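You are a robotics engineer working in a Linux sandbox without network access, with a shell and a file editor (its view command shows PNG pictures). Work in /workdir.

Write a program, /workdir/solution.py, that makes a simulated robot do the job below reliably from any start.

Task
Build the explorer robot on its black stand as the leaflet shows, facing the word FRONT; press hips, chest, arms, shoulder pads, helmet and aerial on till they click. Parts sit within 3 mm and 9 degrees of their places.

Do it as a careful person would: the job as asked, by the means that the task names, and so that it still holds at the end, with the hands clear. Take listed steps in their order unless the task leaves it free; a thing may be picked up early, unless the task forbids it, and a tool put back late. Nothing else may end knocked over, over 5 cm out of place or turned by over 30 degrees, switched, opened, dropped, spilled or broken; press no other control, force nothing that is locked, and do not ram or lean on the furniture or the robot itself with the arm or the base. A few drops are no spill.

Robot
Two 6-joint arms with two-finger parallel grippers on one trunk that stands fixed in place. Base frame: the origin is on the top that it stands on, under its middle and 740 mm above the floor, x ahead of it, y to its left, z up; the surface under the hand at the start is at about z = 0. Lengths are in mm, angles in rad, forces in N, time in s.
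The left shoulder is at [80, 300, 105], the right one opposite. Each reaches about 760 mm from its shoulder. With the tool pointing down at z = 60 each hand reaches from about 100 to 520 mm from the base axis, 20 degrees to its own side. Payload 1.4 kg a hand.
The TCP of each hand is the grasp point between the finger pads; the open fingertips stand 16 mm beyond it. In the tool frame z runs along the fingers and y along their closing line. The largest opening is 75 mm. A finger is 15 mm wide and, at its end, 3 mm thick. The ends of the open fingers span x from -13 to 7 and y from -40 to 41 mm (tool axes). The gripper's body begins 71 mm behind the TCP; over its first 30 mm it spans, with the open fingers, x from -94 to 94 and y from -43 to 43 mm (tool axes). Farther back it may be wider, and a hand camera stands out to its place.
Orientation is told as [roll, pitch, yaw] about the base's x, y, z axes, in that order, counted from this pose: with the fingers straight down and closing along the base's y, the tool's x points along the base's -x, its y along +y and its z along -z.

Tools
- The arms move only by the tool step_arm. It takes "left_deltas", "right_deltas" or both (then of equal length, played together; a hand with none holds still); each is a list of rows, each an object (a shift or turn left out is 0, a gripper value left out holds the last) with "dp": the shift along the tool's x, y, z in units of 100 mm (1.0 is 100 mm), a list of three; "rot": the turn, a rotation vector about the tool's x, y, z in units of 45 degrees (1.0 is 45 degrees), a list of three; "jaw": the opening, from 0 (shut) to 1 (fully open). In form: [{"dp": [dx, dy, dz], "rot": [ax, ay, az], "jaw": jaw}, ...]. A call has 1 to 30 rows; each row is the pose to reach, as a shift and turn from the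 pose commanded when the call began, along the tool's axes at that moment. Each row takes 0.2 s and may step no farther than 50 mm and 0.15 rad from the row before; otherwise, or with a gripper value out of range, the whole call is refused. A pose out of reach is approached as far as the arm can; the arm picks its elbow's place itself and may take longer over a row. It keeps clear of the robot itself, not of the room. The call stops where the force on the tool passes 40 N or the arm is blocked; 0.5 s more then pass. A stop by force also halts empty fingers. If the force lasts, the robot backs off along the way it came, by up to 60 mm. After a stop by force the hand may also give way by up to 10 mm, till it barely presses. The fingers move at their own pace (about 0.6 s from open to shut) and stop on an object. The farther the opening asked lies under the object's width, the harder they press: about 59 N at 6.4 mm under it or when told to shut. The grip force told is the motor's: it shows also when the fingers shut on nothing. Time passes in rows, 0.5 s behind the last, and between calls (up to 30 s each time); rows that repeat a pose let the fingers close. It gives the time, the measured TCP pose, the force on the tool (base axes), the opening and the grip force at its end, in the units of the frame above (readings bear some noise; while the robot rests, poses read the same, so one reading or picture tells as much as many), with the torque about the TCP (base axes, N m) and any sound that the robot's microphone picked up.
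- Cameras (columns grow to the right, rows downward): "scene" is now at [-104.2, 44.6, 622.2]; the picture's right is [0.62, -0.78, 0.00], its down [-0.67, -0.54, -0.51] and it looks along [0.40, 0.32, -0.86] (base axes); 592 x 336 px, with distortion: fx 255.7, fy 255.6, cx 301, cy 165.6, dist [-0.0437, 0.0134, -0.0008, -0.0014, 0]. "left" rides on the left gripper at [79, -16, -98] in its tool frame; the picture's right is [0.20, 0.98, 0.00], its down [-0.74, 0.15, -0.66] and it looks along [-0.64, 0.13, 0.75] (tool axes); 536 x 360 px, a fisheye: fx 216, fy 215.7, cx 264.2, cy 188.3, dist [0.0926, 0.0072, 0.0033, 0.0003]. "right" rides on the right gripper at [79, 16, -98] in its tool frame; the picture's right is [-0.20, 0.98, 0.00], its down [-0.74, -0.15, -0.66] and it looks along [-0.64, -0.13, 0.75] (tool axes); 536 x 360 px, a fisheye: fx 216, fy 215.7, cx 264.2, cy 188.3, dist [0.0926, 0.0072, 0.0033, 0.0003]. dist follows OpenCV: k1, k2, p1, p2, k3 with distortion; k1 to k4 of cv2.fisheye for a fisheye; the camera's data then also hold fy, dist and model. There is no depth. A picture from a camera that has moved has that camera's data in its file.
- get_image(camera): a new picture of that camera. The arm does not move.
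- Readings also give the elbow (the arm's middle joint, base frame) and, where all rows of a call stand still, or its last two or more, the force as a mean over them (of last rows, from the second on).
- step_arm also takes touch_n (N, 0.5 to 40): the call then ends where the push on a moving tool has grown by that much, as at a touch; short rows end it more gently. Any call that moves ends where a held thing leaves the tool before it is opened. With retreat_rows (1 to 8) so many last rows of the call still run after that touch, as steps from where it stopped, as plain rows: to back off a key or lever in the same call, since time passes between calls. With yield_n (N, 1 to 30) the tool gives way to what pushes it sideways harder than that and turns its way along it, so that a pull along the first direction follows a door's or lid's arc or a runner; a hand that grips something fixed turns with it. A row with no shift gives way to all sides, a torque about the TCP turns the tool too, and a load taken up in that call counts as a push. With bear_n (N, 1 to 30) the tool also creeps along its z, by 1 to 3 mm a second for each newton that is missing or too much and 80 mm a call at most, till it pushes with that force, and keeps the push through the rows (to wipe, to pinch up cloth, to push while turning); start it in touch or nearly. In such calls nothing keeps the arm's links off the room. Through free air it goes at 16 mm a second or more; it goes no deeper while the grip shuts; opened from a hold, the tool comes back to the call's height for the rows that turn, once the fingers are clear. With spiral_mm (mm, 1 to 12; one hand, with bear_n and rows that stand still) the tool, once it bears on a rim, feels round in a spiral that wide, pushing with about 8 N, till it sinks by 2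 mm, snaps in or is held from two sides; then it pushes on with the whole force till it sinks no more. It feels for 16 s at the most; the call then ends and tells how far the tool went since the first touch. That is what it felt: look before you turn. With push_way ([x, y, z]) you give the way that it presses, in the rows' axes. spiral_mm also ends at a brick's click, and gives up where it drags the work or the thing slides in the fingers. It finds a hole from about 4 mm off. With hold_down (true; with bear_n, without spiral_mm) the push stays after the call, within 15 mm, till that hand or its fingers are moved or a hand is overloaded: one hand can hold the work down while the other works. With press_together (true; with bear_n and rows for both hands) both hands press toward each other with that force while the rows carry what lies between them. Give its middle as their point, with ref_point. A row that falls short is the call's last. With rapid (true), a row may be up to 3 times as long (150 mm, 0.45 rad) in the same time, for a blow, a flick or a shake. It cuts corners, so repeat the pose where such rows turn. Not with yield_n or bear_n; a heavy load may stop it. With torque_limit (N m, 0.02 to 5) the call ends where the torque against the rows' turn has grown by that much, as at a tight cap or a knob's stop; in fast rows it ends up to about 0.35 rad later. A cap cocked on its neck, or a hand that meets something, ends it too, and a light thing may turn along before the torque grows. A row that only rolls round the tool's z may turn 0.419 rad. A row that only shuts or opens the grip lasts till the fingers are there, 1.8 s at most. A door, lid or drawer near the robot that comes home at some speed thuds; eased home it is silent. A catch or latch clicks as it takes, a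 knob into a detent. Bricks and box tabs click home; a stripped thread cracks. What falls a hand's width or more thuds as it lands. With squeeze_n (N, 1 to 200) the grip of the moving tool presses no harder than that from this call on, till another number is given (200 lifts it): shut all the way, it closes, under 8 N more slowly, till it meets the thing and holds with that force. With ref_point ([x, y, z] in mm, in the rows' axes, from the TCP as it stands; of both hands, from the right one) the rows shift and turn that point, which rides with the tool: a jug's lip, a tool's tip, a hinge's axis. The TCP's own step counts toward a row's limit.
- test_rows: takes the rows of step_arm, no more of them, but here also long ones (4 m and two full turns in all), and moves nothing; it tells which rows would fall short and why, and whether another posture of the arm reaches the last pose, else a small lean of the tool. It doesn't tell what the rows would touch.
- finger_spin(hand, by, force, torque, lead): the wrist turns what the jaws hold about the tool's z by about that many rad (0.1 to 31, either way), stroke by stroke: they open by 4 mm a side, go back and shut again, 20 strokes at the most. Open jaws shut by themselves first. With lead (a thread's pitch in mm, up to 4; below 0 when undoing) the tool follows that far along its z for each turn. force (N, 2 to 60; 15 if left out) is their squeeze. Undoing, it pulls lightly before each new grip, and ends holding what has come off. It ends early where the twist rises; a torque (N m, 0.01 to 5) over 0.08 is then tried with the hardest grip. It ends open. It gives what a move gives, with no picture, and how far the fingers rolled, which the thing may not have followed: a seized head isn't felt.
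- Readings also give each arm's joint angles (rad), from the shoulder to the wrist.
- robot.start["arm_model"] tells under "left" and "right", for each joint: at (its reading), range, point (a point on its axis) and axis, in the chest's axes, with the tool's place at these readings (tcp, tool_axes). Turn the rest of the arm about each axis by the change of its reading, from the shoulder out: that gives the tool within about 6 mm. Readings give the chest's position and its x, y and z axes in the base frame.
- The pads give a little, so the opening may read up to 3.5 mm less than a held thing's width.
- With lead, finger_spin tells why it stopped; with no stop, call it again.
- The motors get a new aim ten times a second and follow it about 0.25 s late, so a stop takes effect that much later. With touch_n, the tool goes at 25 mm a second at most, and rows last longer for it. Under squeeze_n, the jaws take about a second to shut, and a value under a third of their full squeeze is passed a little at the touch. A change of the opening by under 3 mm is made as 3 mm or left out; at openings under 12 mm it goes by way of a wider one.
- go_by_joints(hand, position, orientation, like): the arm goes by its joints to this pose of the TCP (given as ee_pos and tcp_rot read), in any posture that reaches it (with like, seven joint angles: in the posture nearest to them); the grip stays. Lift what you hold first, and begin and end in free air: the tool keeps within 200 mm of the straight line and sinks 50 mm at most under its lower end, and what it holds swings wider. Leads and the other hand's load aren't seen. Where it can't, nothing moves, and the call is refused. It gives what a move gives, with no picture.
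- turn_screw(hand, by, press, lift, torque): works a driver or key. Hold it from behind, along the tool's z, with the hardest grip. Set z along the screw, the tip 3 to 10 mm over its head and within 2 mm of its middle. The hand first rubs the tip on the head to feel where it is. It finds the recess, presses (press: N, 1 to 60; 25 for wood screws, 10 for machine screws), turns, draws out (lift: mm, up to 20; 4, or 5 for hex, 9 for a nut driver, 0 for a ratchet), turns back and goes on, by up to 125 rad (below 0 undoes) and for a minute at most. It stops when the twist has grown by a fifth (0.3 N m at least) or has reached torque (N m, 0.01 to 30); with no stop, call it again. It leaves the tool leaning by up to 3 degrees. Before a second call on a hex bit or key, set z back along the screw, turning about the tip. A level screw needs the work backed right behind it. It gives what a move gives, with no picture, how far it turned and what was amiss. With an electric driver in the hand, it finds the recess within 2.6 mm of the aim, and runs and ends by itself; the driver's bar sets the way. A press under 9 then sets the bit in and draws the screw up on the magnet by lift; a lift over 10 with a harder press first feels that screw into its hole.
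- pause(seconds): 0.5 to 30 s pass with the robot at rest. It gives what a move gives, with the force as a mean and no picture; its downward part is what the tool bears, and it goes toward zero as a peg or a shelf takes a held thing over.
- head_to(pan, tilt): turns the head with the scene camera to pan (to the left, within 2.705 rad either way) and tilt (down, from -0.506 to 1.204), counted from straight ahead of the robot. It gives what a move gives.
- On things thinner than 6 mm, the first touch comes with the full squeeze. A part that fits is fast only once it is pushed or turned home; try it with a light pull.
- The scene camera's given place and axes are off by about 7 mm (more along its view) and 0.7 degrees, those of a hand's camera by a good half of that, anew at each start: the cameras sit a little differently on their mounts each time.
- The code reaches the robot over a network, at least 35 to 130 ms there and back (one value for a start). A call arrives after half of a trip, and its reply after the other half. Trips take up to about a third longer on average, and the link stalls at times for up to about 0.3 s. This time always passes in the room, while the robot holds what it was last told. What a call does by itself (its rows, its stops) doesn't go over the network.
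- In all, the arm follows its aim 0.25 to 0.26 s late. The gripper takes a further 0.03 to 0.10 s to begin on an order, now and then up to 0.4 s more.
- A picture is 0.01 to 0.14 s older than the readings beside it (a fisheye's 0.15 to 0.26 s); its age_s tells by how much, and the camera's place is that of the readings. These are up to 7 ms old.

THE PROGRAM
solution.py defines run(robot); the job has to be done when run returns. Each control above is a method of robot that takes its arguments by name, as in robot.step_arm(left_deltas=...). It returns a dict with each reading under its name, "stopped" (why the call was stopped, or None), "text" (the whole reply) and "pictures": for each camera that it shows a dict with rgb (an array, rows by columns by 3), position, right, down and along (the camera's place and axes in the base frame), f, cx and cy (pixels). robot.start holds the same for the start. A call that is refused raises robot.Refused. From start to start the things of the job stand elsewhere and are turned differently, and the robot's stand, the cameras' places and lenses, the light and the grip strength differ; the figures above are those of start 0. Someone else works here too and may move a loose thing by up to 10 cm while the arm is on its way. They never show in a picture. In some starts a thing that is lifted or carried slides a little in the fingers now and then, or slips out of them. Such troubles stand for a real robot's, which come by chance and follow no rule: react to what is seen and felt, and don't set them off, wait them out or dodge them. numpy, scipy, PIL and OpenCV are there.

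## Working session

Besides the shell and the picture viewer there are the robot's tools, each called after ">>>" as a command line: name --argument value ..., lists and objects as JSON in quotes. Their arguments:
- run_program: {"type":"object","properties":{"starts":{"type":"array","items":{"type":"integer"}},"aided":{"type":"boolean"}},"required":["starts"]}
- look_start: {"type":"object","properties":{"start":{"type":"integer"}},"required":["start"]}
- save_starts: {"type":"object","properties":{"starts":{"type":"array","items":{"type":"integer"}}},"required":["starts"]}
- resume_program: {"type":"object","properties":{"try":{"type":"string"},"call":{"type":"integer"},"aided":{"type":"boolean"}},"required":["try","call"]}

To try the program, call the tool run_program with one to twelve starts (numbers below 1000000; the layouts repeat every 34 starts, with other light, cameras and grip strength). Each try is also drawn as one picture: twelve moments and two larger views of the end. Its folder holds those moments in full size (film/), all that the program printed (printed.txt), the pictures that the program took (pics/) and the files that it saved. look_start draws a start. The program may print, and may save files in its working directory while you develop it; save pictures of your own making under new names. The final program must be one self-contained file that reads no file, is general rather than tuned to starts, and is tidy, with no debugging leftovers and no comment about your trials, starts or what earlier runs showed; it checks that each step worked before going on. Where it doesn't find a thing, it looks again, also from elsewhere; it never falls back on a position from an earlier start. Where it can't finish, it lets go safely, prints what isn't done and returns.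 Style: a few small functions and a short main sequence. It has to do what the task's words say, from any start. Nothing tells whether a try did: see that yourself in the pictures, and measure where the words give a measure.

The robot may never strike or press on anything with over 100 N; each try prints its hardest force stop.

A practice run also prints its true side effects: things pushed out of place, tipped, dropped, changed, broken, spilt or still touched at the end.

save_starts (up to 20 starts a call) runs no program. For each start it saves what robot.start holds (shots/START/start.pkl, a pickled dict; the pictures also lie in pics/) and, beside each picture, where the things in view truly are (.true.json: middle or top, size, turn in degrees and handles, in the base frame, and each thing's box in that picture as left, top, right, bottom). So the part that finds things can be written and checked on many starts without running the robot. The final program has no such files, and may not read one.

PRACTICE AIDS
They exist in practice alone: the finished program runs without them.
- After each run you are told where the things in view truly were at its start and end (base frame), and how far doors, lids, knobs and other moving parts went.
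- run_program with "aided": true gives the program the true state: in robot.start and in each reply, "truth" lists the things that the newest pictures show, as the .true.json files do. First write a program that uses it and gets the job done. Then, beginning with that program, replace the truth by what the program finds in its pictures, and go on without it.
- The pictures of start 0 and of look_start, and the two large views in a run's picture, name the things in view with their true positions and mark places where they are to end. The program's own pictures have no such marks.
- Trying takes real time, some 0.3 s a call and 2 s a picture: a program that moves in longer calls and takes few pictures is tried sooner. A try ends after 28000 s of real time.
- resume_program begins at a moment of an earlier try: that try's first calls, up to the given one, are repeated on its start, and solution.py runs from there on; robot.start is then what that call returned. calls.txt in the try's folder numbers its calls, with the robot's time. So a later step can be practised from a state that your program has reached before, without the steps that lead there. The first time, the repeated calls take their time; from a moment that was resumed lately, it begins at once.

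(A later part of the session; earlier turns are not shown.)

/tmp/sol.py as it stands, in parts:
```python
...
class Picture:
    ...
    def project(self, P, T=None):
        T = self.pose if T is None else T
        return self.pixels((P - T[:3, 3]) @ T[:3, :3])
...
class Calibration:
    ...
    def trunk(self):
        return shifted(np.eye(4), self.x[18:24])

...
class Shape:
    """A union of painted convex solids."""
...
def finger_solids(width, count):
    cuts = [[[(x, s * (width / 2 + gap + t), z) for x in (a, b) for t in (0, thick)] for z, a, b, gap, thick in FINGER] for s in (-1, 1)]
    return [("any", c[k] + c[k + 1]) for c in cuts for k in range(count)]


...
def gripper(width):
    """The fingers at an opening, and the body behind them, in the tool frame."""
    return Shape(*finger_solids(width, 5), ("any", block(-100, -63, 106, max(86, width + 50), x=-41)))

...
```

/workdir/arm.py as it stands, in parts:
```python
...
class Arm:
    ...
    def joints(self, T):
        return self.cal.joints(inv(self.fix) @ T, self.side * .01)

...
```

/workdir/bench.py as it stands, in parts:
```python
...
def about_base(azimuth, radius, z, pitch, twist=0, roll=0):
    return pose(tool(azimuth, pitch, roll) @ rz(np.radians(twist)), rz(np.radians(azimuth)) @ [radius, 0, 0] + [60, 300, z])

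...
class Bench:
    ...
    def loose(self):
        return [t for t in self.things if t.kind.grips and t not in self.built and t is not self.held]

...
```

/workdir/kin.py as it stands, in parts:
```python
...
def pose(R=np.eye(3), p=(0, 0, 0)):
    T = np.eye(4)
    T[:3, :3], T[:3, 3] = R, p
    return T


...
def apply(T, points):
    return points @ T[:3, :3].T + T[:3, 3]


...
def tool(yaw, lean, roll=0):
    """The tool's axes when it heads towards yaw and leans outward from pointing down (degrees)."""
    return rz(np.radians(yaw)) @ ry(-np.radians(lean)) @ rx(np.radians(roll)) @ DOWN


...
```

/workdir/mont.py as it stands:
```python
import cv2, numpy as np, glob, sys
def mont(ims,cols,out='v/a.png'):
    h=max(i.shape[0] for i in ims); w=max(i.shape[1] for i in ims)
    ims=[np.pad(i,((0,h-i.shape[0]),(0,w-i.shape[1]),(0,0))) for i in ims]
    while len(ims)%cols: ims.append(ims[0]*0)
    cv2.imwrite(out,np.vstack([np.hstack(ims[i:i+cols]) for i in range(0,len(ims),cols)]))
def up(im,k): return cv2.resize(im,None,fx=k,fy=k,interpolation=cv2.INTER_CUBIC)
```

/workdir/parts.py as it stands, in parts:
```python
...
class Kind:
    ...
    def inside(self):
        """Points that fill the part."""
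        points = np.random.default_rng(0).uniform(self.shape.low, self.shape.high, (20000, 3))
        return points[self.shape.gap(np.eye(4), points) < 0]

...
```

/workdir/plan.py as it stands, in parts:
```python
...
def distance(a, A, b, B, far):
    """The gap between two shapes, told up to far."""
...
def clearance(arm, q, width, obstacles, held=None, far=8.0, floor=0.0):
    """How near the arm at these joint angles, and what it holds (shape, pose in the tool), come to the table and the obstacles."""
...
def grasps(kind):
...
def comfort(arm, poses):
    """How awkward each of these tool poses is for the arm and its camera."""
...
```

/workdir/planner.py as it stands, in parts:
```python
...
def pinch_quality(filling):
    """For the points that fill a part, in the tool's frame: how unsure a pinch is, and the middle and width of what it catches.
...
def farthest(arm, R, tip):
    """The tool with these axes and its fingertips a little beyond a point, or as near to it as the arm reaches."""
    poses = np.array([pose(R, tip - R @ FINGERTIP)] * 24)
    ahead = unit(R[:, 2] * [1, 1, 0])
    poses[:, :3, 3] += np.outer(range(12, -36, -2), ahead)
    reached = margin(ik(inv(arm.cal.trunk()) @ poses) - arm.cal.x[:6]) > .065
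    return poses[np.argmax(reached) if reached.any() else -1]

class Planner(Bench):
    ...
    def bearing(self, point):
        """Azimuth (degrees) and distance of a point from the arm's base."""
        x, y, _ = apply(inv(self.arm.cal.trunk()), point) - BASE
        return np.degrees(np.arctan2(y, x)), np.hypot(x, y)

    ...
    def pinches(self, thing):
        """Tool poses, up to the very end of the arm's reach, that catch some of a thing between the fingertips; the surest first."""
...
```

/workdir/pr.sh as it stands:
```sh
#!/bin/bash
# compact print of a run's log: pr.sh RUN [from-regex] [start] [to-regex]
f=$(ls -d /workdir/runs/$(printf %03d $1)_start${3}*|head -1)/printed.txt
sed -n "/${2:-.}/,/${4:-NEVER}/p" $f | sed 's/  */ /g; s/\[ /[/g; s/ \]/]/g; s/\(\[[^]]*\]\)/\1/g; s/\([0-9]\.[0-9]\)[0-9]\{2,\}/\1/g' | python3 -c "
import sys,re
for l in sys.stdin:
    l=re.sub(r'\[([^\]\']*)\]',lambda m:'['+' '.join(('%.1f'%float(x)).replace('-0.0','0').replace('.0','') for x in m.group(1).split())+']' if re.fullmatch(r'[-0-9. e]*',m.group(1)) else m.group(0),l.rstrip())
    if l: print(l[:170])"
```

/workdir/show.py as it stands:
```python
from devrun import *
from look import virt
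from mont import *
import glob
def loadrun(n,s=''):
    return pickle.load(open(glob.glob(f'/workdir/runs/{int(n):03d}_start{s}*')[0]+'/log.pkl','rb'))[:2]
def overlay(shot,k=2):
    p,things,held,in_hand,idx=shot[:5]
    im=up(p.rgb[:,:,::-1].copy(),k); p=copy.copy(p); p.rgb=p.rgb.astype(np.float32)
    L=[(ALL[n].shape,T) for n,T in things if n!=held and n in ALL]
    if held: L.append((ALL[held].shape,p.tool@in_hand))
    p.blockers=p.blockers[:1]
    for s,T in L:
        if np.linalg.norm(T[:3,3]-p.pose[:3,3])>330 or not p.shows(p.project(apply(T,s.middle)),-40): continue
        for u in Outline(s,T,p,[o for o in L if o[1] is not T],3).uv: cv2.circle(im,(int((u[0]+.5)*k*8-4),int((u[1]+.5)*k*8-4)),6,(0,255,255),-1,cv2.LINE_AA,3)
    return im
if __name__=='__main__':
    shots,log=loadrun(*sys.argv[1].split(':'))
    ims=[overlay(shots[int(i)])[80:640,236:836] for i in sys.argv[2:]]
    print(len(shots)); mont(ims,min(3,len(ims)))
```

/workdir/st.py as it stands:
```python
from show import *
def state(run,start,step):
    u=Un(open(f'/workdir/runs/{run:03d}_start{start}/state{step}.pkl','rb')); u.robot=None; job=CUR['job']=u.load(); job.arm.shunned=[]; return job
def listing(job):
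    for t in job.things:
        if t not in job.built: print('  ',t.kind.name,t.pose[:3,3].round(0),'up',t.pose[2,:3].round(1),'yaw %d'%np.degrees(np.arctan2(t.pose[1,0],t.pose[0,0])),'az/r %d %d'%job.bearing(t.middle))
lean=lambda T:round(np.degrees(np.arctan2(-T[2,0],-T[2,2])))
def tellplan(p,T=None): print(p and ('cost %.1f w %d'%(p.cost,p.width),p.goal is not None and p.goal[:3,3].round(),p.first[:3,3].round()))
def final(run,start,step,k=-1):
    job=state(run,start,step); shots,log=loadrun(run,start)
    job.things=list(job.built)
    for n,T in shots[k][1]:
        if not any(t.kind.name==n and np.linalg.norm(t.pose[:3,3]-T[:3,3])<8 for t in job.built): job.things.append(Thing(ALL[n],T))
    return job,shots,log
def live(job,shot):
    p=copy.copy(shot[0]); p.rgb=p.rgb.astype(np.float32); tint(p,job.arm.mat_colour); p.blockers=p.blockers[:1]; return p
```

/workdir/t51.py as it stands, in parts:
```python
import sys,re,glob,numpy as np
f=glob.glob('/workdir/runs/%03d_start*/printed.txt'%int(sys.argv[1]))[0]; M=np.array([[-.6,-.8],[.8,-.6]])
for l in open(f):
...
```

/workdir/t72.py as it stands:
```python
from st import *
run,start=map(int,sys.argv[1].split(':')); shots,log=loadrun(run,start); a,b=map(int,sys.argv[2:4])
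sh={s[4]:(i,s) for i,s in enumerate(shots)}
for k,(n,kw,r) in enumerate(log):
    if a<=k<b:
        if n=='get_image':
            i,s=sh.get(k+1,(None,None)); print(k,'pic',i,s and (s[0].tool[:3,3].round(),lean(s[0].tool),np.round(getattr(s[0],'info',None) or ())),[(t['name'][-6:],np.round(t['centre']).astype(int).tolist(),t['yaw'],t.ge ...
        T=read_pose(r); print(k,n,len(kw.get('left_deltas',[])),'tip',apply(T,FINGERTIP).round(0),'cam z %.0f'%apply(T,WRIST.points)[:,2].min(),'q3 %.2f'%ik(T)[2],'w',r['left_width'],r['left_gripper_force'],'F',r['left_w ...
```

```bash
cd /workdir && ./pr.sh 51 "^6 " 12 "^9 " | grep -E "pinch|found|step|^[0-9]" | head -40; python3 t72.py 51:12 168 330 aerial | sed 's/  */ /g' | cut -c1-150 | grep -B4 -A1 "step_arm 10 .* w [0-4]\.[0-9] [1-9]" | head -50
```

```text
6 hips (call 168) wall 328 cpu 88
found 23 missing [] [('helmet', 733.0, 489.0, [0.0, -0.0, 1.0])]
 pinch helmet 7.2 tilt -0.14 tip z 14.0 37.88 32.2 by 126.0 miss [1.4 -1.2 3.8]
step 7: stopped in row 13 (left hand): the held thing left the tool; the commanded pose is now the measured one
found 23 missing [] []
found 23 missing [] [('helmet', 714.0, 483.0, [-0.0, -0.0, 1.0])]
 pinch helmet 2.25 tilt 0.0 tip z 8.0 32.57 32.3 by 70.0 miss [-1.6 0.8 -1.1]
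found 23 missing [] [('helmet', 655.0, 466.0, [-0.0, 0.0, 1.0])]
step 7: the helmet has shifted in the hand
found 23 missing [] []
found 23 missing [] [('aerial', 758.0, 263.0, [0.0, -0.0, 1.0])]
step 7: the aerial is out of reach
found 23 missing [] []
found 23 missing [] [('aerial', 758.0, 263.0, [-0.0, -0.0, 1.0])]
 pinch aerial 16.46 tilt -0.15 tip z 25.82 5.56 0.0 by 126.0 miss [-0.3 1.5 2.1]
found 23 missing [] [('aerial', 759.0, 263.0, [-0.0, -0.0, 1.0])]
found 23 missing [] [('aerial', 759.0, 263.0, [-0.0, -0.0, 1.0])]
 pinch aerial 15.26 tilt -0.58 tip z 16.0 5.06 0.0 by 126.0 miss [0.7 -0.3 -0.5]
found 23 missing [] [('aerial', 761.0, 263.0, [0.0, -0.0, 1.0])]
7 waist (call 366) wall 704 cpu 215
found 23 missing [] [('aerial', 761.0, 263.0, [-0.0, -0.0, 1.0])]
 pinch aerial 19.28 tilt -0.58 tip z 16.12 4.52 0.0 by 126.0 miss [0.3 1.5 0]
found 23 missing [] [('aerial', 761.0, 263.0, [-0.0, -0.0, 1.0])]
8 chest (call 396) wall 764 cpu 236
found 23 missing [] [('aerial', 782.0, 260.0, [-0.0, 0.0, 1.0])]
step 9: the aerial is out of reach
found 23 missing [] []
found 23 missing [] [('aerial', 761.0, 263.0, [-0.0, -0.0, 1.0])]
 pinch aerial 17.81 tilt -0.15 tip z 25.86 5.71 0.0 by 126.0 miss [1.3 0.1 4.6]
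found 23 missing [] [('aerial', 762.0, 263.0, [-0.0, -0.0, 1.0])]
found 23 missing [] [('aerial', 761.0, 263.0, [0.0, -0.0, 1.0])]
 pinch aerial 20.09 tilt -0.58 tip z 16.24 4.41 0.0 by 126.0 miss [0 -0.6 2.6]
found 23 missing [] [('aerial', 762.0, 263.0, [-0.0, -0.0, 1.0])]
9 right arm (call 474) wall 928 cpu 294
311 pic 109 (array([683., 325., 82.]), 44, array([ 10., 766.])) []
312 step_arm 8 tip [748. 295. 59.] cam z 28 q3 0.96 w 25.4 0.0 F [0.2, 0.2, 0.6] 
313 pic 110 (array([726., 293., 49.]), 57, array([ 4., 931.])) []
314 step_arm 13 tip [783. 286. 46.] cam z 13 q3 0.53 w 25.4 0.0 F [-3.7, 0.9, 0.6] 
315 step_arm 10 tip [782. 287. 47.] cam z 15 q3 0.51 w 0.0 38.8 F [1.2, 0.5, -0.5] 
316 step_arm 2 tip [781. 287. 40.] cam z 9 q3 0.52 w 25.9 0.0 F [1.1, 0.8, 0.1] 
--
322 step_arm 12 tip [744. 302. 50.] cam z 27 q3 0.94 w 25.3 0.1 F [-0.9, 0.8, 0.1] 
323 pic 113 (array([723., 300., 41.]), 57, array([ 10., 878.])) []
324 step_arm 13 tip [776. 287. 32.] cam z 8 q3 0.52 w 25.3 0.0 F [-2.9, -0.9, 0.4] 
325 step_arm 3 tip [777. 282. 33.] cam z 8 q3 0.50 w 25.3 0.0 F [-3.9, -0.3, 0.2] 
326 step_arm 10 tip [777. 282. 32.] cam z 8 q3 0.50 w 0.0 38.1 F [-0.8, 0.1, -0.6] 
327 step_arm 2 tip [778. 282. 33.] cam z 7 q3 0.50 w 25.0 0.1 F [1.3, 1.6, 1.9] 
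```

```bash
cd /workdir && python3 - <<'E'
from show import *
shots,log=loadrun(51,12)
ims=[]
for i in (108,109,110,113):
    im=overlay(shots[i],4); p=shots[i][0]
    T=[T for n,T in shots[i][1] if n=='aerial'][0]
    u=(p.project(T[:3,3]+[0,0,12])*4).astype(int)
    raw=up(p.rgb[:,:,::-1].copy(),4)
    ims.append(raw[max(u[1]-200,0):u[1]+200,max(u[0]-250,0):u[0]+250]); print(T.round(2))
mont(ims,2)
E
```

```text
[[ -0.38   0.92   0.   758.22]
 [ -0.92  -0.38  -0.   263.09]
 [  0.    -0.     1.    -0.  ]
 [  0.     0.     0.     1.  ]]
[[ -0.39   0.92   0.   759.21]
 [ -0.92  -0.39  -0.   262.97]
 [ -0.    -0.     1.    -0.  ]
 [  0.     0.     0.     1.  ]]
[[ -0.39   0.92   0.   758.33]
 [ -0.92  -0.39  -0.   263.1 ]
 [ -0.    -0.     1.    -0.  ]
 [  0.     0.     0.     1.  ]]
[[ -0.38   0.93  -0.   758.97]
 [ -0.93  -0.38  -0.   262.87]
 [ -0.    -0.     1.    -0.  ]
 [  0.     0.     0.     1.  ]]
```

View /workdir/v/a.png

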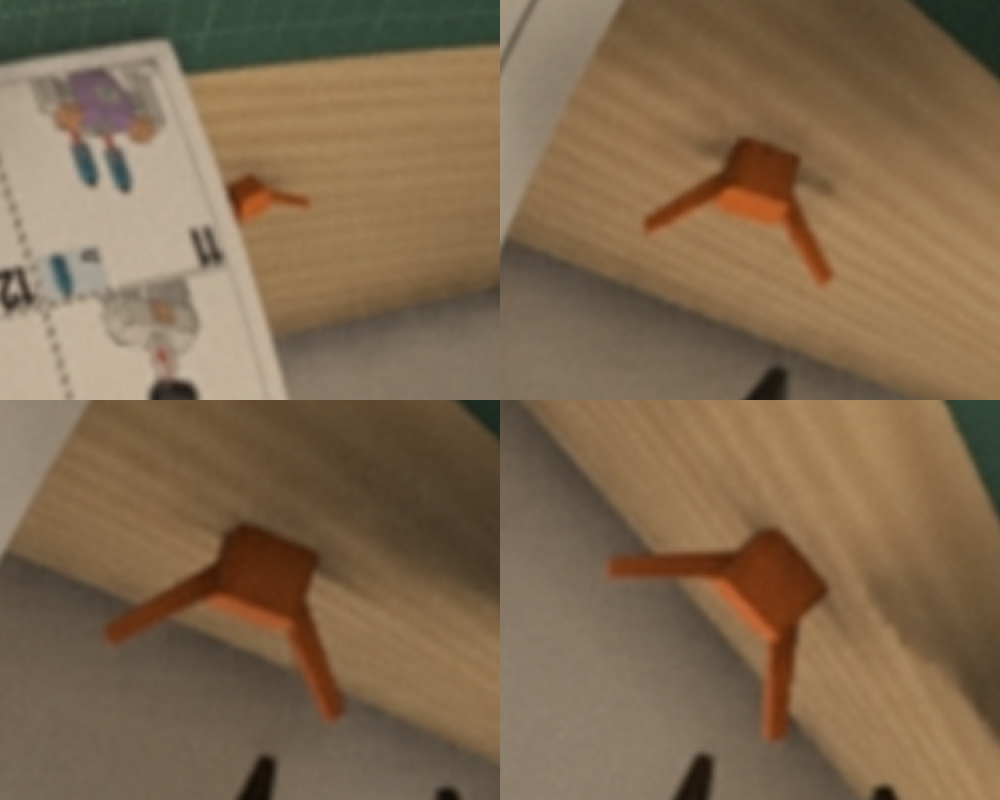

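```bash
cd /workdir && ls runs | tail -42 | tr '\n' ' '; cat t68.py; python3 - <<'E'
from st import *
import glob,re
seen={}
for d in sorted(glob.glob('runs/*_start*/state0.pkl')):
    run,start=map(int,re.findall(r'(\d+)_start(\d+)',d)[0]); seen[start]=run
for start,run in sorted(seen.items()):
    try: job=state(run,start,0)
    except Exception as e: print(start,run,'ERR',e); continue
    L=job.all(LEAFLET)[0]; c=apply(L.pose,np.array([[-210,-96,0],[-210,50,265]]))
    print(start,run,'leaf',[np.round(job.bearing(p)).tolist() for p in c],[(t.kind.name[:6],*np.round(job.bearing(t.middle)).astype(int).tolist(),round(np.degrees(np.arctan2(t.pose[1,0],t.pose[0,0])))) for t in sorted(job.loose(),key=job.radius)[-4:]])
E
```

```text
025_start2 026_start0 027_start2 028_start2 029_start2 030_start2 031_start2 032_start2 033_start0 033_start1 033_start3 033_start5 034_start0 035_start2 036_start0 037_start3 038_start3 039_start3 040_start0 040_start10 040_start11 040_start12 040_start5 040_start9 041_start10 042_start10 043_start10 044_start10 045_start10 046_start10 047_start10 048_start0 048_start10 048_start11 048_start12 048_start9 049_start12 050_start12 051_start0 051_start10 051_start12 051_start9 from st import *
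for start in (0,5,9,10,11,12):
    job=state(40,start,6)
    for kind in (HELMET,AERIAL):
        t=job.all(kind)[0]; t0=time.time(); P=job.pinches(t); t1=time.time(); p=job.imagined(6,t,True).pinch(t,25)
        az,r=job.bearing(t.middle); psi=(np.degrees(np.arctan2(t.pose[1,0],t.pose[0,0]))-az+90)%180-90
        if not p: print(start,kind.name,'r%d psi%d'%(r,psi),'none',len(P)); continue
        T=t.pose@p.first; print(start,kind.name,'r%d psi%d'%(r,psi),'best %.1f used %.1f w %.0f'%(P[0][0],p.cost,p.width),'tip',apply(p.first,FINGERTIP).round(),'y',p.first[:3,1].round(1),'lean %d'%np.degrees(np.arccos(-T[2,2])),'q3 %.2f'%job.arm.joints(T)[2],'%.1fs %.1fs'%(t1-t0,time.time()-t1))
0 51 leaf [[1.0, 631.0], [-8.0, 742.0]] [('right ', 31, 514, -132), ('chest', 7, 572, -150), ('aerial', 1, 701, -141), ('helmet', 16, 725, -155)]
1 33 leaf [[-2.0, 602.0], [-9.0, 728.0]] [('chest', 7, 578, -156), ('right ', 25, 584, -127), ('aerial', 12, 688, -100), ('helmet', 21, 723, 126)]
2 21 leaf [[1.0, 610.0], [-6.0, 734.0]] [('right ', 30, 561, -131), ('chest', 7, 584, -143), ('helmet', 21, 589, -98), ('aerial', 10, 702, -166)]
3 33 leaf [[1.0, 612.0], [-7.0, 728.0]] [('hips', 22, 545, -124), ('chest', 8, 591, -129), ('aerial', 4, 645, -158), ('helmet', 15, 660, -133)]
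4 21 leaf [[-9.0, 533.0], [-17.0, 656.0]] [('right ', 18, 598, -129), ('chest', 0, 625, -138), ('helmet', 24, 660, -128), ('aerial', 9, 696, -148)]
5 40 leaf [[-4.0, 617.0], [-13.0, 724.0]] [('chest', 9, 613, -133), ('right ', 21, 621, -118), ('helmet', 13, 690, -92), ('aerial', 20, 708, -170)]
7 18 leaf [[-0.0, 611.0], [-8.0, 728.0]] [('hips', 20, 533, -156), ('chest', 5, 584, -137), ('aerial', 18, 630, -103), ('helmet', 13, 643, -141)]
9 51 leaf [[-2.0, 612.0], [-9.0, 735.0]] [('waist', 20, 492, -163), ('chest', 4, 579, -148), ('aerial', 1, 707, -110), ('helmet', 12, 744, -121)]
10 51 leaf [[4.0, 690.0], [-4.0, 800.0]] [('chest', 8, 575, -118), ('right ', 20, 582, -143), ('helmet', 22, 648, -106), ('aerial', 14, 735, -127)]
11 40 leaf [[-9.0, 515.0], [-14.0, 653.0]] [('right ', 8, 592, -163), ('helmet', 17, 619, -85), ('chest', -3, 647, -169), ('aerial', 8, 742, -157)]
12 51 leaf [[-2.0, 575.0], [-10.0, 696.0]] [('right ', 25, 585, -113), ('chest', 6, 606, -143), ('aerial', -3, 695, -113), ('helmet', 16, 698, -121)]
```

```bash
cd /workdir && grep -H "pinch" runs/0[345]*/printed.txt | sed 's/  */ /g; s/runs\///; s/\/printed.txt//' | grep -i aerial | cut -c1-150
```

```text
033_start0: pinch aerial 16.53 tilt -0.43 tip z 13.02 6.9 0.0 by 126.0
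033_start1: pinch aerial 0.0 tilt 0.0 tip z 14.0 37.85 3.0 by 126.0
033_start5: pinch aerial 3.94 tilt -0.07 tip z 10.95 10.57 0.0 by 126.0
033_start5: pinch aerial 0.55 tilt -0.0 tip z 8.0 13.39 14.6 by 126.0
040_start0: pinch aerial 21.15 tilt -0.49 tip z 18.15 22.89 0.0 by 126.0 miss [ -2.81 4.12 -10.1 ]
040_start0: pinch aerial 9.06 tilt 0.53 tip z 14.27 3.8 4.6 by 84.0 miss [0.54 1.94 1.82]
040_start10: pinch aerial 15.0 tilt -0.55 tip z 17.93 6.7 2.6 by 126.0 miss [ 2.62 -8.08 5.73]
040_start10: pinch aerial 0.8 tilt 0.07 tip z 12.03 30.39 17.7 by 126.0 miss [-1.14 2.16 1.21]
040_start11: pinch aerial 11.96 tilt -0.57 tip z 15.35 8.04 2.9 by 126.0 miss [-0.19 5.92 3.55]
040_start5: pinch aerial 4.83 tilt 0.0 tip z 12.67 4.85 0.0 by 126.0 miss [ 5.81 -0.38 -4.38]
040_start5: pinch aerial 6.15 tilt 0.07 tip z 12.99 3.86 2.7 by 84.0 miss [2.1 5.1 7.12]
040_start9: pinch aerial 11.97 tilt -0.28 tip z 15.06 31.41 0.0 by 112.0 miss [2.33 2.15 2.96]
051_start0: pinch aerial 10.0 tilt -0.57 tip z 15.62 5.75 5.5 by 126.0 miss [ 2.12 -0.68 3.02]
051_start10: pinch aerial 8.45 tilt -0.43 tip z 18.95 6.22 3.4 by 126.0 miss [-1.69 -0.23 -2.23]
051_start10: pinch aerial 7.87 tilt -0.0 tip z 11.0 16.75 15.6 by 126.0 miss [1.69 1.38 1.18]
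051_start10: pinch aerial 8.12 tilt 0.0 tip z 11.0 16.03 15.9 by 126.0 miss [0.65 1.26 1.27]
051_start12: pinch aerial 16.46 tilt -0.15 tip z 25.82 5.56 0.0 by 126.0 miss [-0.29 1.53 2.14]
051_start12: pinch aerial 15.26 tilt -0.58 tip z 16.0 5.06 0.0 by 126.0 miss [ 0.72 -0.33 -0.51]
051_start12: pinch aerial 19.28 tilt -0.58 tip z 16.12 4.52 0.0 by 126.0 miss [ 0.34 1.48 -0.01]
051_start12: pinch aerial 17.81 tilt -0.15 tip z 25.86 5.71 0.0 by 126.0 miss [1.32 0.09 4.62]
051_start12: pinch aerial 20.09 tilt -0.58 tip z 16.24 4.41 0.0 by 126.0 miss [-0.02 -0.58 2.64]
051_start12: pinch aerial 19.68 tilt -0.15 tip z 25.87 5.86 0.0 by 126.0 miss [ -5.46 1.43 -11.79]
051_start12: pinch aerial 19.92 tilt -0.58 tip z 17.29 4.73 0.0 by 126.0 miss [0.7 1.28 3.08]
051_start12: pinch aerial 23.85 tilt -0.58 tip z 17.29 4.72 0.0 by 126.0 miss [-2.98 -3.01 -7.3 ]
```

```bash
cd /workdir && cat > t76.py <<'E'
from st import *
job=state(51,12,7); arm=job.arm; t=job.all(AERIAL)[0]; print(t.pose[:3,3],job.bearing(t.middle))
fill=apply(t.pose,t.kind.inside[:3000]); L=job.all(LEAFLET)[0]
P=job.pinches(t); print(len(P))
n=0
for cost,T,w in P:
    q=arm.joints(T); c=clearance(arm,q,w+20,[(L.shape,L.pose)],far=30,floor=50); c2=clearance(arm,q,w+20,[(t.shape,t.pose)],far=30,floor=50)
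    if c>0:
        print('%.1f'%cost,np.round(pinch_quality(apply(inv(T),fill)),1),'leaf %.1f own %.1f'%(c,c2),'tip',apply(inv(t.pose)@T,FINGERTIP).round(),'slant %d'%(np.degrees(np.arctan2(T[1,2],T[0,2]))-job.bearing(t.middle)[0]),'lean %d'%np.degrees(np.arccos(-T[2,2])),'tilt %.2f'%T[2,1],q.round(2)); n+=1
        if n>14: break
E
python3 t76.py
```

```text
[760.809 262.747  -0.   ] (np.float64(-2.809937942127544), np.float64(697.0157205631327))
263
16.4 [13.6 -0.8  5.7] leaf 0.8 own 6.1 tip [-19.   1.  19.] slant -16 lean 59 tilt -0.43 [-0.08  1.26  0.54  0.25  1.23  0.31]
17.2 [11.5 -0.7  3.9] leaf 3.2 own 5.9 tip [-13.   1.  14.] slant -23 lean 64 tilt -0.69 [-0.12  1.31  0.54  0.18  1.05  0.59]
17.3 [15.3 -0.2  5.7] leaf 2.3 own 6.0 tip [-22.   2.  26.] slant -8 lean 58 tilt -0.15 [-0.02  1.23  0.53  0.3   1.4   0.06]
19.0 [15.6 -1.7  4.5] leaf 7.4 own 5.8 tip [-17.  -1.  16.] slant -23 lean 64 tilt -0.58 [-0.12  1.29  0.54  0.19  1.06  0.41]
26.9 [17.5  1.7 36.9] leaf 1.0 own 3.6 tip [ 6.  2. 20.] slant -23 lean 59 tilt -0.43 [-0.07  1.27  0.51  0.31  1.12  0.24]
```

```bash
cd /workdir && cat > t77.py <<'E'
from st import *
job=state(51,12,6); arm=job.arm; K=LEFT_ARM
holds=grasps(K); plain=np.array([g.G for g in holds]); blade=np.vstack([np.array(p) for _,p in K.shape.solids[2:4]])
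for side in (0,180):
  for slope in (45,55,65,75,85):
    for slant in (-24,0):
        R=rz(np.radians(10+slant))@ry(-np.radians(slope))@rz(np.radians(side)); best=None
        a=rz(np.radians(10+slant))@X
        for r in range(830,680,-3):
            P=blade@R.T; p=apply(arm.cal.trunk(),about_base(10,r,0,0)[:3,3])*[1,1,0]; pocket=R@[18.2,-32,20]
            o=p-pocket; o+=a*(pocket@a-(P@a).min()); o[2]=4-(K.shape.points@R.T)[:,2].min()
            c=comfort(arm,pose(R,o)@plain); c[plain[:,2,3]<45]=np.inf
            if c.min()<np.inf:
                k=c.argmin(); G=plain[k]; T=pose(R,o)@G; best=(r,round(c[k],1),G[:3,3].round(),'grip lean %d'%np.degrees(np.arctan2(G[0,2],-G[2,2])),'lean %d'%lean(T),'y',G[:3,1].round()); break
        print(side,slope,slant,best)
for start,run in ((0,51),(1,33),(3,33),(5,40),(9,51),(10,51),(11,40),(12,51)):
    job=state(run,start,6); t=job.all(K)[0]; c=comfort(job.arm,t.pose@plain); lam=np.degrees(np.arctan2(plain[:,0,2],-plain[:,2,2]))
    ok=(c<np.inf)&(np.abs(plain[:,1,1])>.9)&(plain[:,2,3]>55)
    print(start,np.round(job.bearing(t.middle)),'yaw %d'%np.degrees(np.arctan2(t.pose[1,0],t.pose[0,0])),[(s,(lam[m].min().round(),lam[m].max().round()) if (m:=ok&(plain[:,1,1]*s>0)).any() else None) for s in (1,-1)])
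E
python3 t77.py
```

```text
0 45 -24 (722, np.float64(7.9), array([ 2.,  0., 79.]), 'grip lean 19', 'lean 65', 'y', array([0., 1., 0.]))
0 45 0 (764, np.float64(8.4), array([ 2.,  0., 79.]), 'grip lean 19', 'lean 65', 'y', array([0., 1., 0.]))
0 55 -24 (722, np.float64(10.5), array([ 4.,  0., 79.]), 'grip lean 8', 'lean 63', 'y', array([0., 1., 0.]))
0 55 0 (764, np.float64(10.8), array([ 4.,  0., 79.]), 'grip lean 8', 'lean 63', 'y', array([0., 1., 0.]))
0 65 -24 (710, np.float64(7.6), array([19.,  0., 73.]), 'grip lean -4', 'lean 61', 'y', array([0., 1., 0.]))
0 65 0 (749, np.float64(7.4), array([19.,  0., 73.]), 'grip lean -4', 'lean 61', 'y', array([0., 1., 0.]))
0 75 -24 (710, np.float64(11.7), array([21.,  0., 73.]), 'grip lean -15', 'lean 59', 'y', array([0., 1., 0.]))
0 75 0 (749, np.float64(11.5), array([21.,  0., 73.]), 'grip lean -15', 'lean 59', 'y', array([0., 1., 0.]))
0 85 -24 (704, np.float64(7.0), array([24.,  0., 72.]), 'grip lean -28', 'lean 57', 'y', array([0., 1., 0.]))
0 85 0 (743, np.float64(6.7), array([24.,  0., 72.]), 'grip lean -28', 'lean 57', 'y', array([0., 1., 0.]))
180 45 -24 (761, np.float64(11.0), array([11.,  0., 78.]), 'grip lean -28', 'lean 73', 'y', array([ 0., -1.,  0.]))
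180 45 0 (767, np.float64(11.4), array([11.,  0., 78.]), 'grip lean -28', 'lean 73', 'y', array([ 0., -1.,  0.]))
180 55 -24 (764, np.float64(13.8), array([ 9.,  0., 79.]), 'grip lean -15', 'lean 71', 'y', array([ 0., -1.,  0.]))
180 55 0 (770, np.float64(13.9), array([ 9.,  0., 79.]), 'grip lean -15', 'lean 71', 'y', array([ 0., -1.,  0.]))
180 65 -24 (755, np.float64(7.7), array([ 6.,  0., 80.]), 'grip lean 0', 'lean 65', 'y', array([ 0., -1.,  0.]))
180 65 0 (761, np.float64(7.8), array([ 6.,  0., 80.]), 'grip lean 0', 'lean 65', 'y', array([ 0., -1.,  0.]))
180 75 -24 (755, np.float64(7.6), array([ 4.,  0., 79.]), 'grip lean 12', 'lean 63', 'y', array([ 0., -1.,  0.]))
180 75 0 (764, np.float64(8.3), array([ 4.,  0., 79.]), 'grip lean 12', 'lean 63', 'y', array([ 0., -1.,  0.]))
180 85 -24 (743, np.float64(6.8), array([ 1.,  0., 78.]), 'grip lean 28', 'lean 57', 'y', array([ 0., -1.,  0.]))
180 85 0 (749, np.float64(6.8), array([ 1.,  0., 78.]), 'grip lean 28', 'lean 57', 'y', array([ 0., -1.,  0.]))
0 [-82. 174.] yaw -165 [(1, (np.float64(-52.0), np.float64(44.0))), (-1, (np.float64(-32.0), np.float64(52.0)))]
1 [-23. 131.] yaw -129 [(1, (np.float64(-52.0), np.float64(24.0))), (-1, (np.float64(-44.0), np.float64(52.0)))]
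3 [-83. 135.] yaw -122 [(1, (np.float64(-44.0), np.float64(60.0))), (-1, (np.float64(4.0), np.float64(52.0)))]
5 [-69. 286.] yaw -150 [(1, (np.float64(-40.0), np.float64(60.0))), (-1, (np.float64(-36.0), np.float64(52.0)))]
9 [-75. 207.] yaw -154 [(1, (np.float64(-52.0), np.float64(48.0))), (-1, (np.float64(-32.0), np.float64(52.0)))]
10 [-77. 194.] yaw -137 [(1, (np.float64(-44.0), np.float64(64.0))), (-1, (np.float64(-8.0), np.float64(52.0)))]
11 [-77. 236.] yaw -121 [(1, (np.float64(-32.0), np.float64(72.0))), (-1, (np.float64(12.0), np.float64(52.0)))]
12 [-71. 214.] yaw -122 [(1, (np.float64(-40.0), np.float64(72.0))), (-1, (np.float64(0.0), np.float64(52.0)))]
```

```bash
cd /workdir && cat > t78.py <<'E'
from st import *
job=state(51,12,7); arm=job.arm; t=job.all(AERIAL)[0]; L=job.all(LEAFLET)[0]
fill=apply(t.pose,t.kind.inside[:3000]); az=job.bearing(t.middle)[0]
parts={'fing':Shape(*finger_solids(25,5)),'body':Shape(gripper(25).solids[-1]),'cam':Shape(WRIST.solids[0]),'brk':Shape(WRIST.solids[1]),'mot':Shape(WRIST.solids[2])}
out=[]
for slant,twist,h,off in itertools.product(range(-40,9,6),range(-70,71,10),range(11,30,3),(0,8,14,20)):
    turns=np.array([tool(az+slant,l)@rz(np.radians(twist)) for l in range(80,39,-2)]); low=(turns[:,2]@(WRIST.points-FINGERTIP).T).min(1)
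    tip=apply(t.pose,np.array([-off,0,h])); T=farthest(arm,turns[np.argmax(low+h>3)],tip)
    P=apply(inv(T),fill); P=P[np.abs(P[:,1])<13]
    if len(P)<25: continue
    c,m,w=pinch_quality(P)
    if c<12 and abs(m)<5:
        d={k:round(distance(s,T,L.shape,L.pose,40)) for k,s in parts.items()}
        out.append((-min(d.values()),c,slant,twist,h,off,round(w,1),lean(T),d,round(distance(parts['fing'],T,t.shape,t.pose,9),1)))
out.sort(key=lambda o:o[0]+o[1])
for o in [o for o in out if o[-1]>1][:14]: print(o[0],'%.1f'%o[1],*o[2:])
E
python3 t78.py; ls runs/051_start12/film | head -20
```

```text
-3 3.1 -28 -50 20 14 4.6 60 {'fing': 30, 'body': 31, 'cam': 3, 'brk': 16, 'mot': 40} 6.2
-2 3.0 -28 -50 23 20 4.2 63 {'fing': 36, 'body': 35, 'cam': 2, 'brk': 15, 'mot': 40} 8.1
-7 8.5 -28 -50 20 20 4.6 60 {'fing': 35, 'body': 35, 'cam': 7, 'brk': 20, 'mot': 40} 7.7
-5 6.9 -28 -50 26 20 4.2 63 {'fing': 34, 'body': 34, 'cam': 5, 'brk': 17, 'mot': 40} 6.2
-6 8.3 -28 -50 14 14 4.1 58 {'fing': 29, 'body': 29, 'cam': 6, 'brk': 18, 'mot': 40} 6.2
1 3.6 -22 -40 23 20 4.4 60 {'fing': 23, 'body': 27, 'cam': -1, 'brk': 13, 'mot': 40} 7.6
-4 8.6 -22 -40 20 20 4.4 58 {'fing': 25, 'body': 26, 'cam': 4, 'brk': 18, 'mot': 40} 6.2
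-3 9.2 -22 -40 17 20 4.9 58 {'fing': 23, 'body': 25, 'cam': 3, 'brk': 17, 'mot': 40} 4.9
1 5.8 -22 -40 20 14 4.9 58 {'fing': 20, 'body': 23, 'cam': -1, 'brk': 13, 'mot': 40} 5.8
4 4.3 -28 -60 14 20 5.9 60 {'fing': 40, 'body': 39, 'cam': -4, 'brk': 10, 'mot': 40} 4.4
2 6.4 -22 -40 17 14 5.1 58 {'fing': 22, 'body': 22, 'cam': -2, 'brk': 12, 'mot': 40} 5.5
5 4.2 -28 -60 17 20 5.9 63 {'fing': 40, 'body': 40, 'cam': -5, 'brk': 8, 'mot': 40} 7.0
4 5.4 -28 -60 20 20 5.9 63 {'fing': 40, 'body': 39, 'cam': -4, 'brk': 9, 'mot': 40} 7.4
9 0.6 -22 -50 17 20 4.8 58 {'fing': 26, 'body': 30, 'cam': -9, 'brk': 6, 'mot': 40} 8.3
00_0s.png
01_72s.png
02_156s.png
03_229s.png
04_337s.png
05_532s.png
06_748s.png
07_1167s.png
08_1378s.png
09_1619s.png
10_2006s.png
11_2272s.png
```

View /workdir/runs/051_start12/film.png

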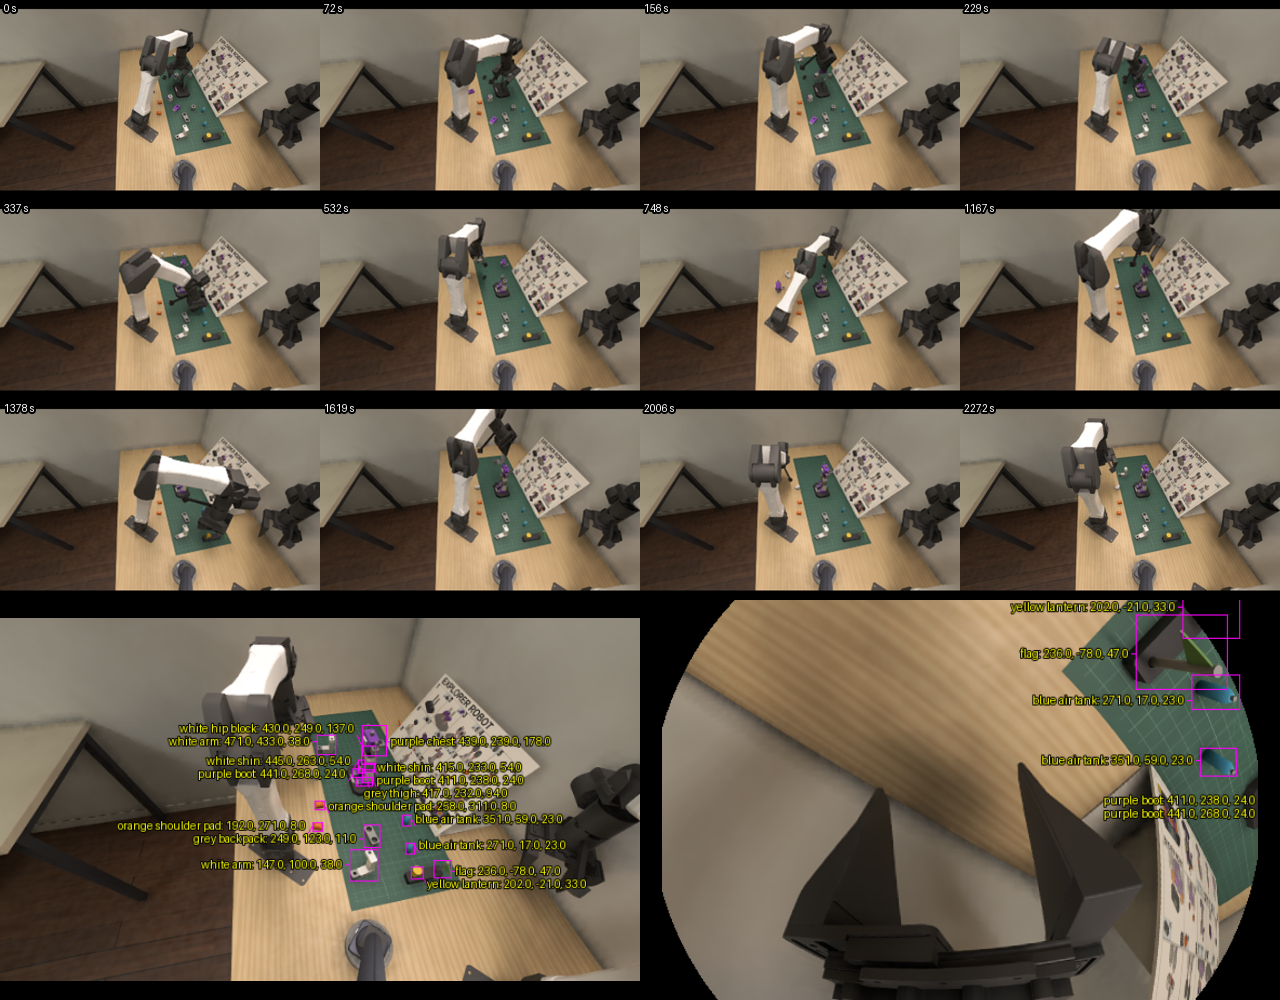

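```bash
cd /workdir && python3 - <<'E'
from st import *
shots,log=loadrun(51,9); last=None
for i,s in enumerate(shots[:90]):
    a=[(n[:3],T[:3,3].round().tolist()) for n,T in s[1] if n in('aerial','helmet')]
    if a!=last: print(i,s[4],a)
    last=a
ims=[overlay(shots[i],2)[100:700,136:936] for i in (57,60,62,64,66,69)]
mont(ims,3)
E
```

```text
0 28 [('aer', [763.0, 334.0, 0.0]), ('hel', [780.0, 469.0, -0.0])]
42 158 [('aer', [763.0, 334.0, 0.0]), ('hel', [777.0, 469.0, -0.0])]
57 196 [('aer', [763.0, 334.0, 0.0]), ('hel', [779.0, 465.0, -0.0])]
59 200 [('aer', [763.0, 334.0, 0.0]), ('hel', [777.0, 464.0, 0.0])]
62 211 [('aer', [763.0, 334.0, 0.0]), ('hel', [783.0, 461.0, -0.0])]
63 213 [('aer', [763.0, 334.0, 0.0]), ('hel', [780.0, 461.0, -0.0])]
64 221 [('aer', [763.0, 334.0, 0.0]), ('hel', [668.0, 403.0, -0.0])]
66 225 [('aer', [763.0, 334.0, 0.0]), ('hel', [791.0, 458.0, -0.0])]
68 229 [('aer', [763.0, 334.0, 0.0]), ('hel', [788.0, 456.0, 0.0])]
69 238 [('aer', [763.0, 334.0, 0.0]), ('hel', [669.0, 415.0, 0.0])]
71 242 [('aer', [763.0, 334.0, 0.0]), ('hel', [702.0, 432.0, 13.0])]
73 246 [('aer', [763.0, 334.0, 0.0]), ('hel', [697.0, 420.0, 29.0])]
88 278 [('hel', [698.0, 421.0, 29.0]), ('aer', [799.0, 418.0, 0.0])]
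```

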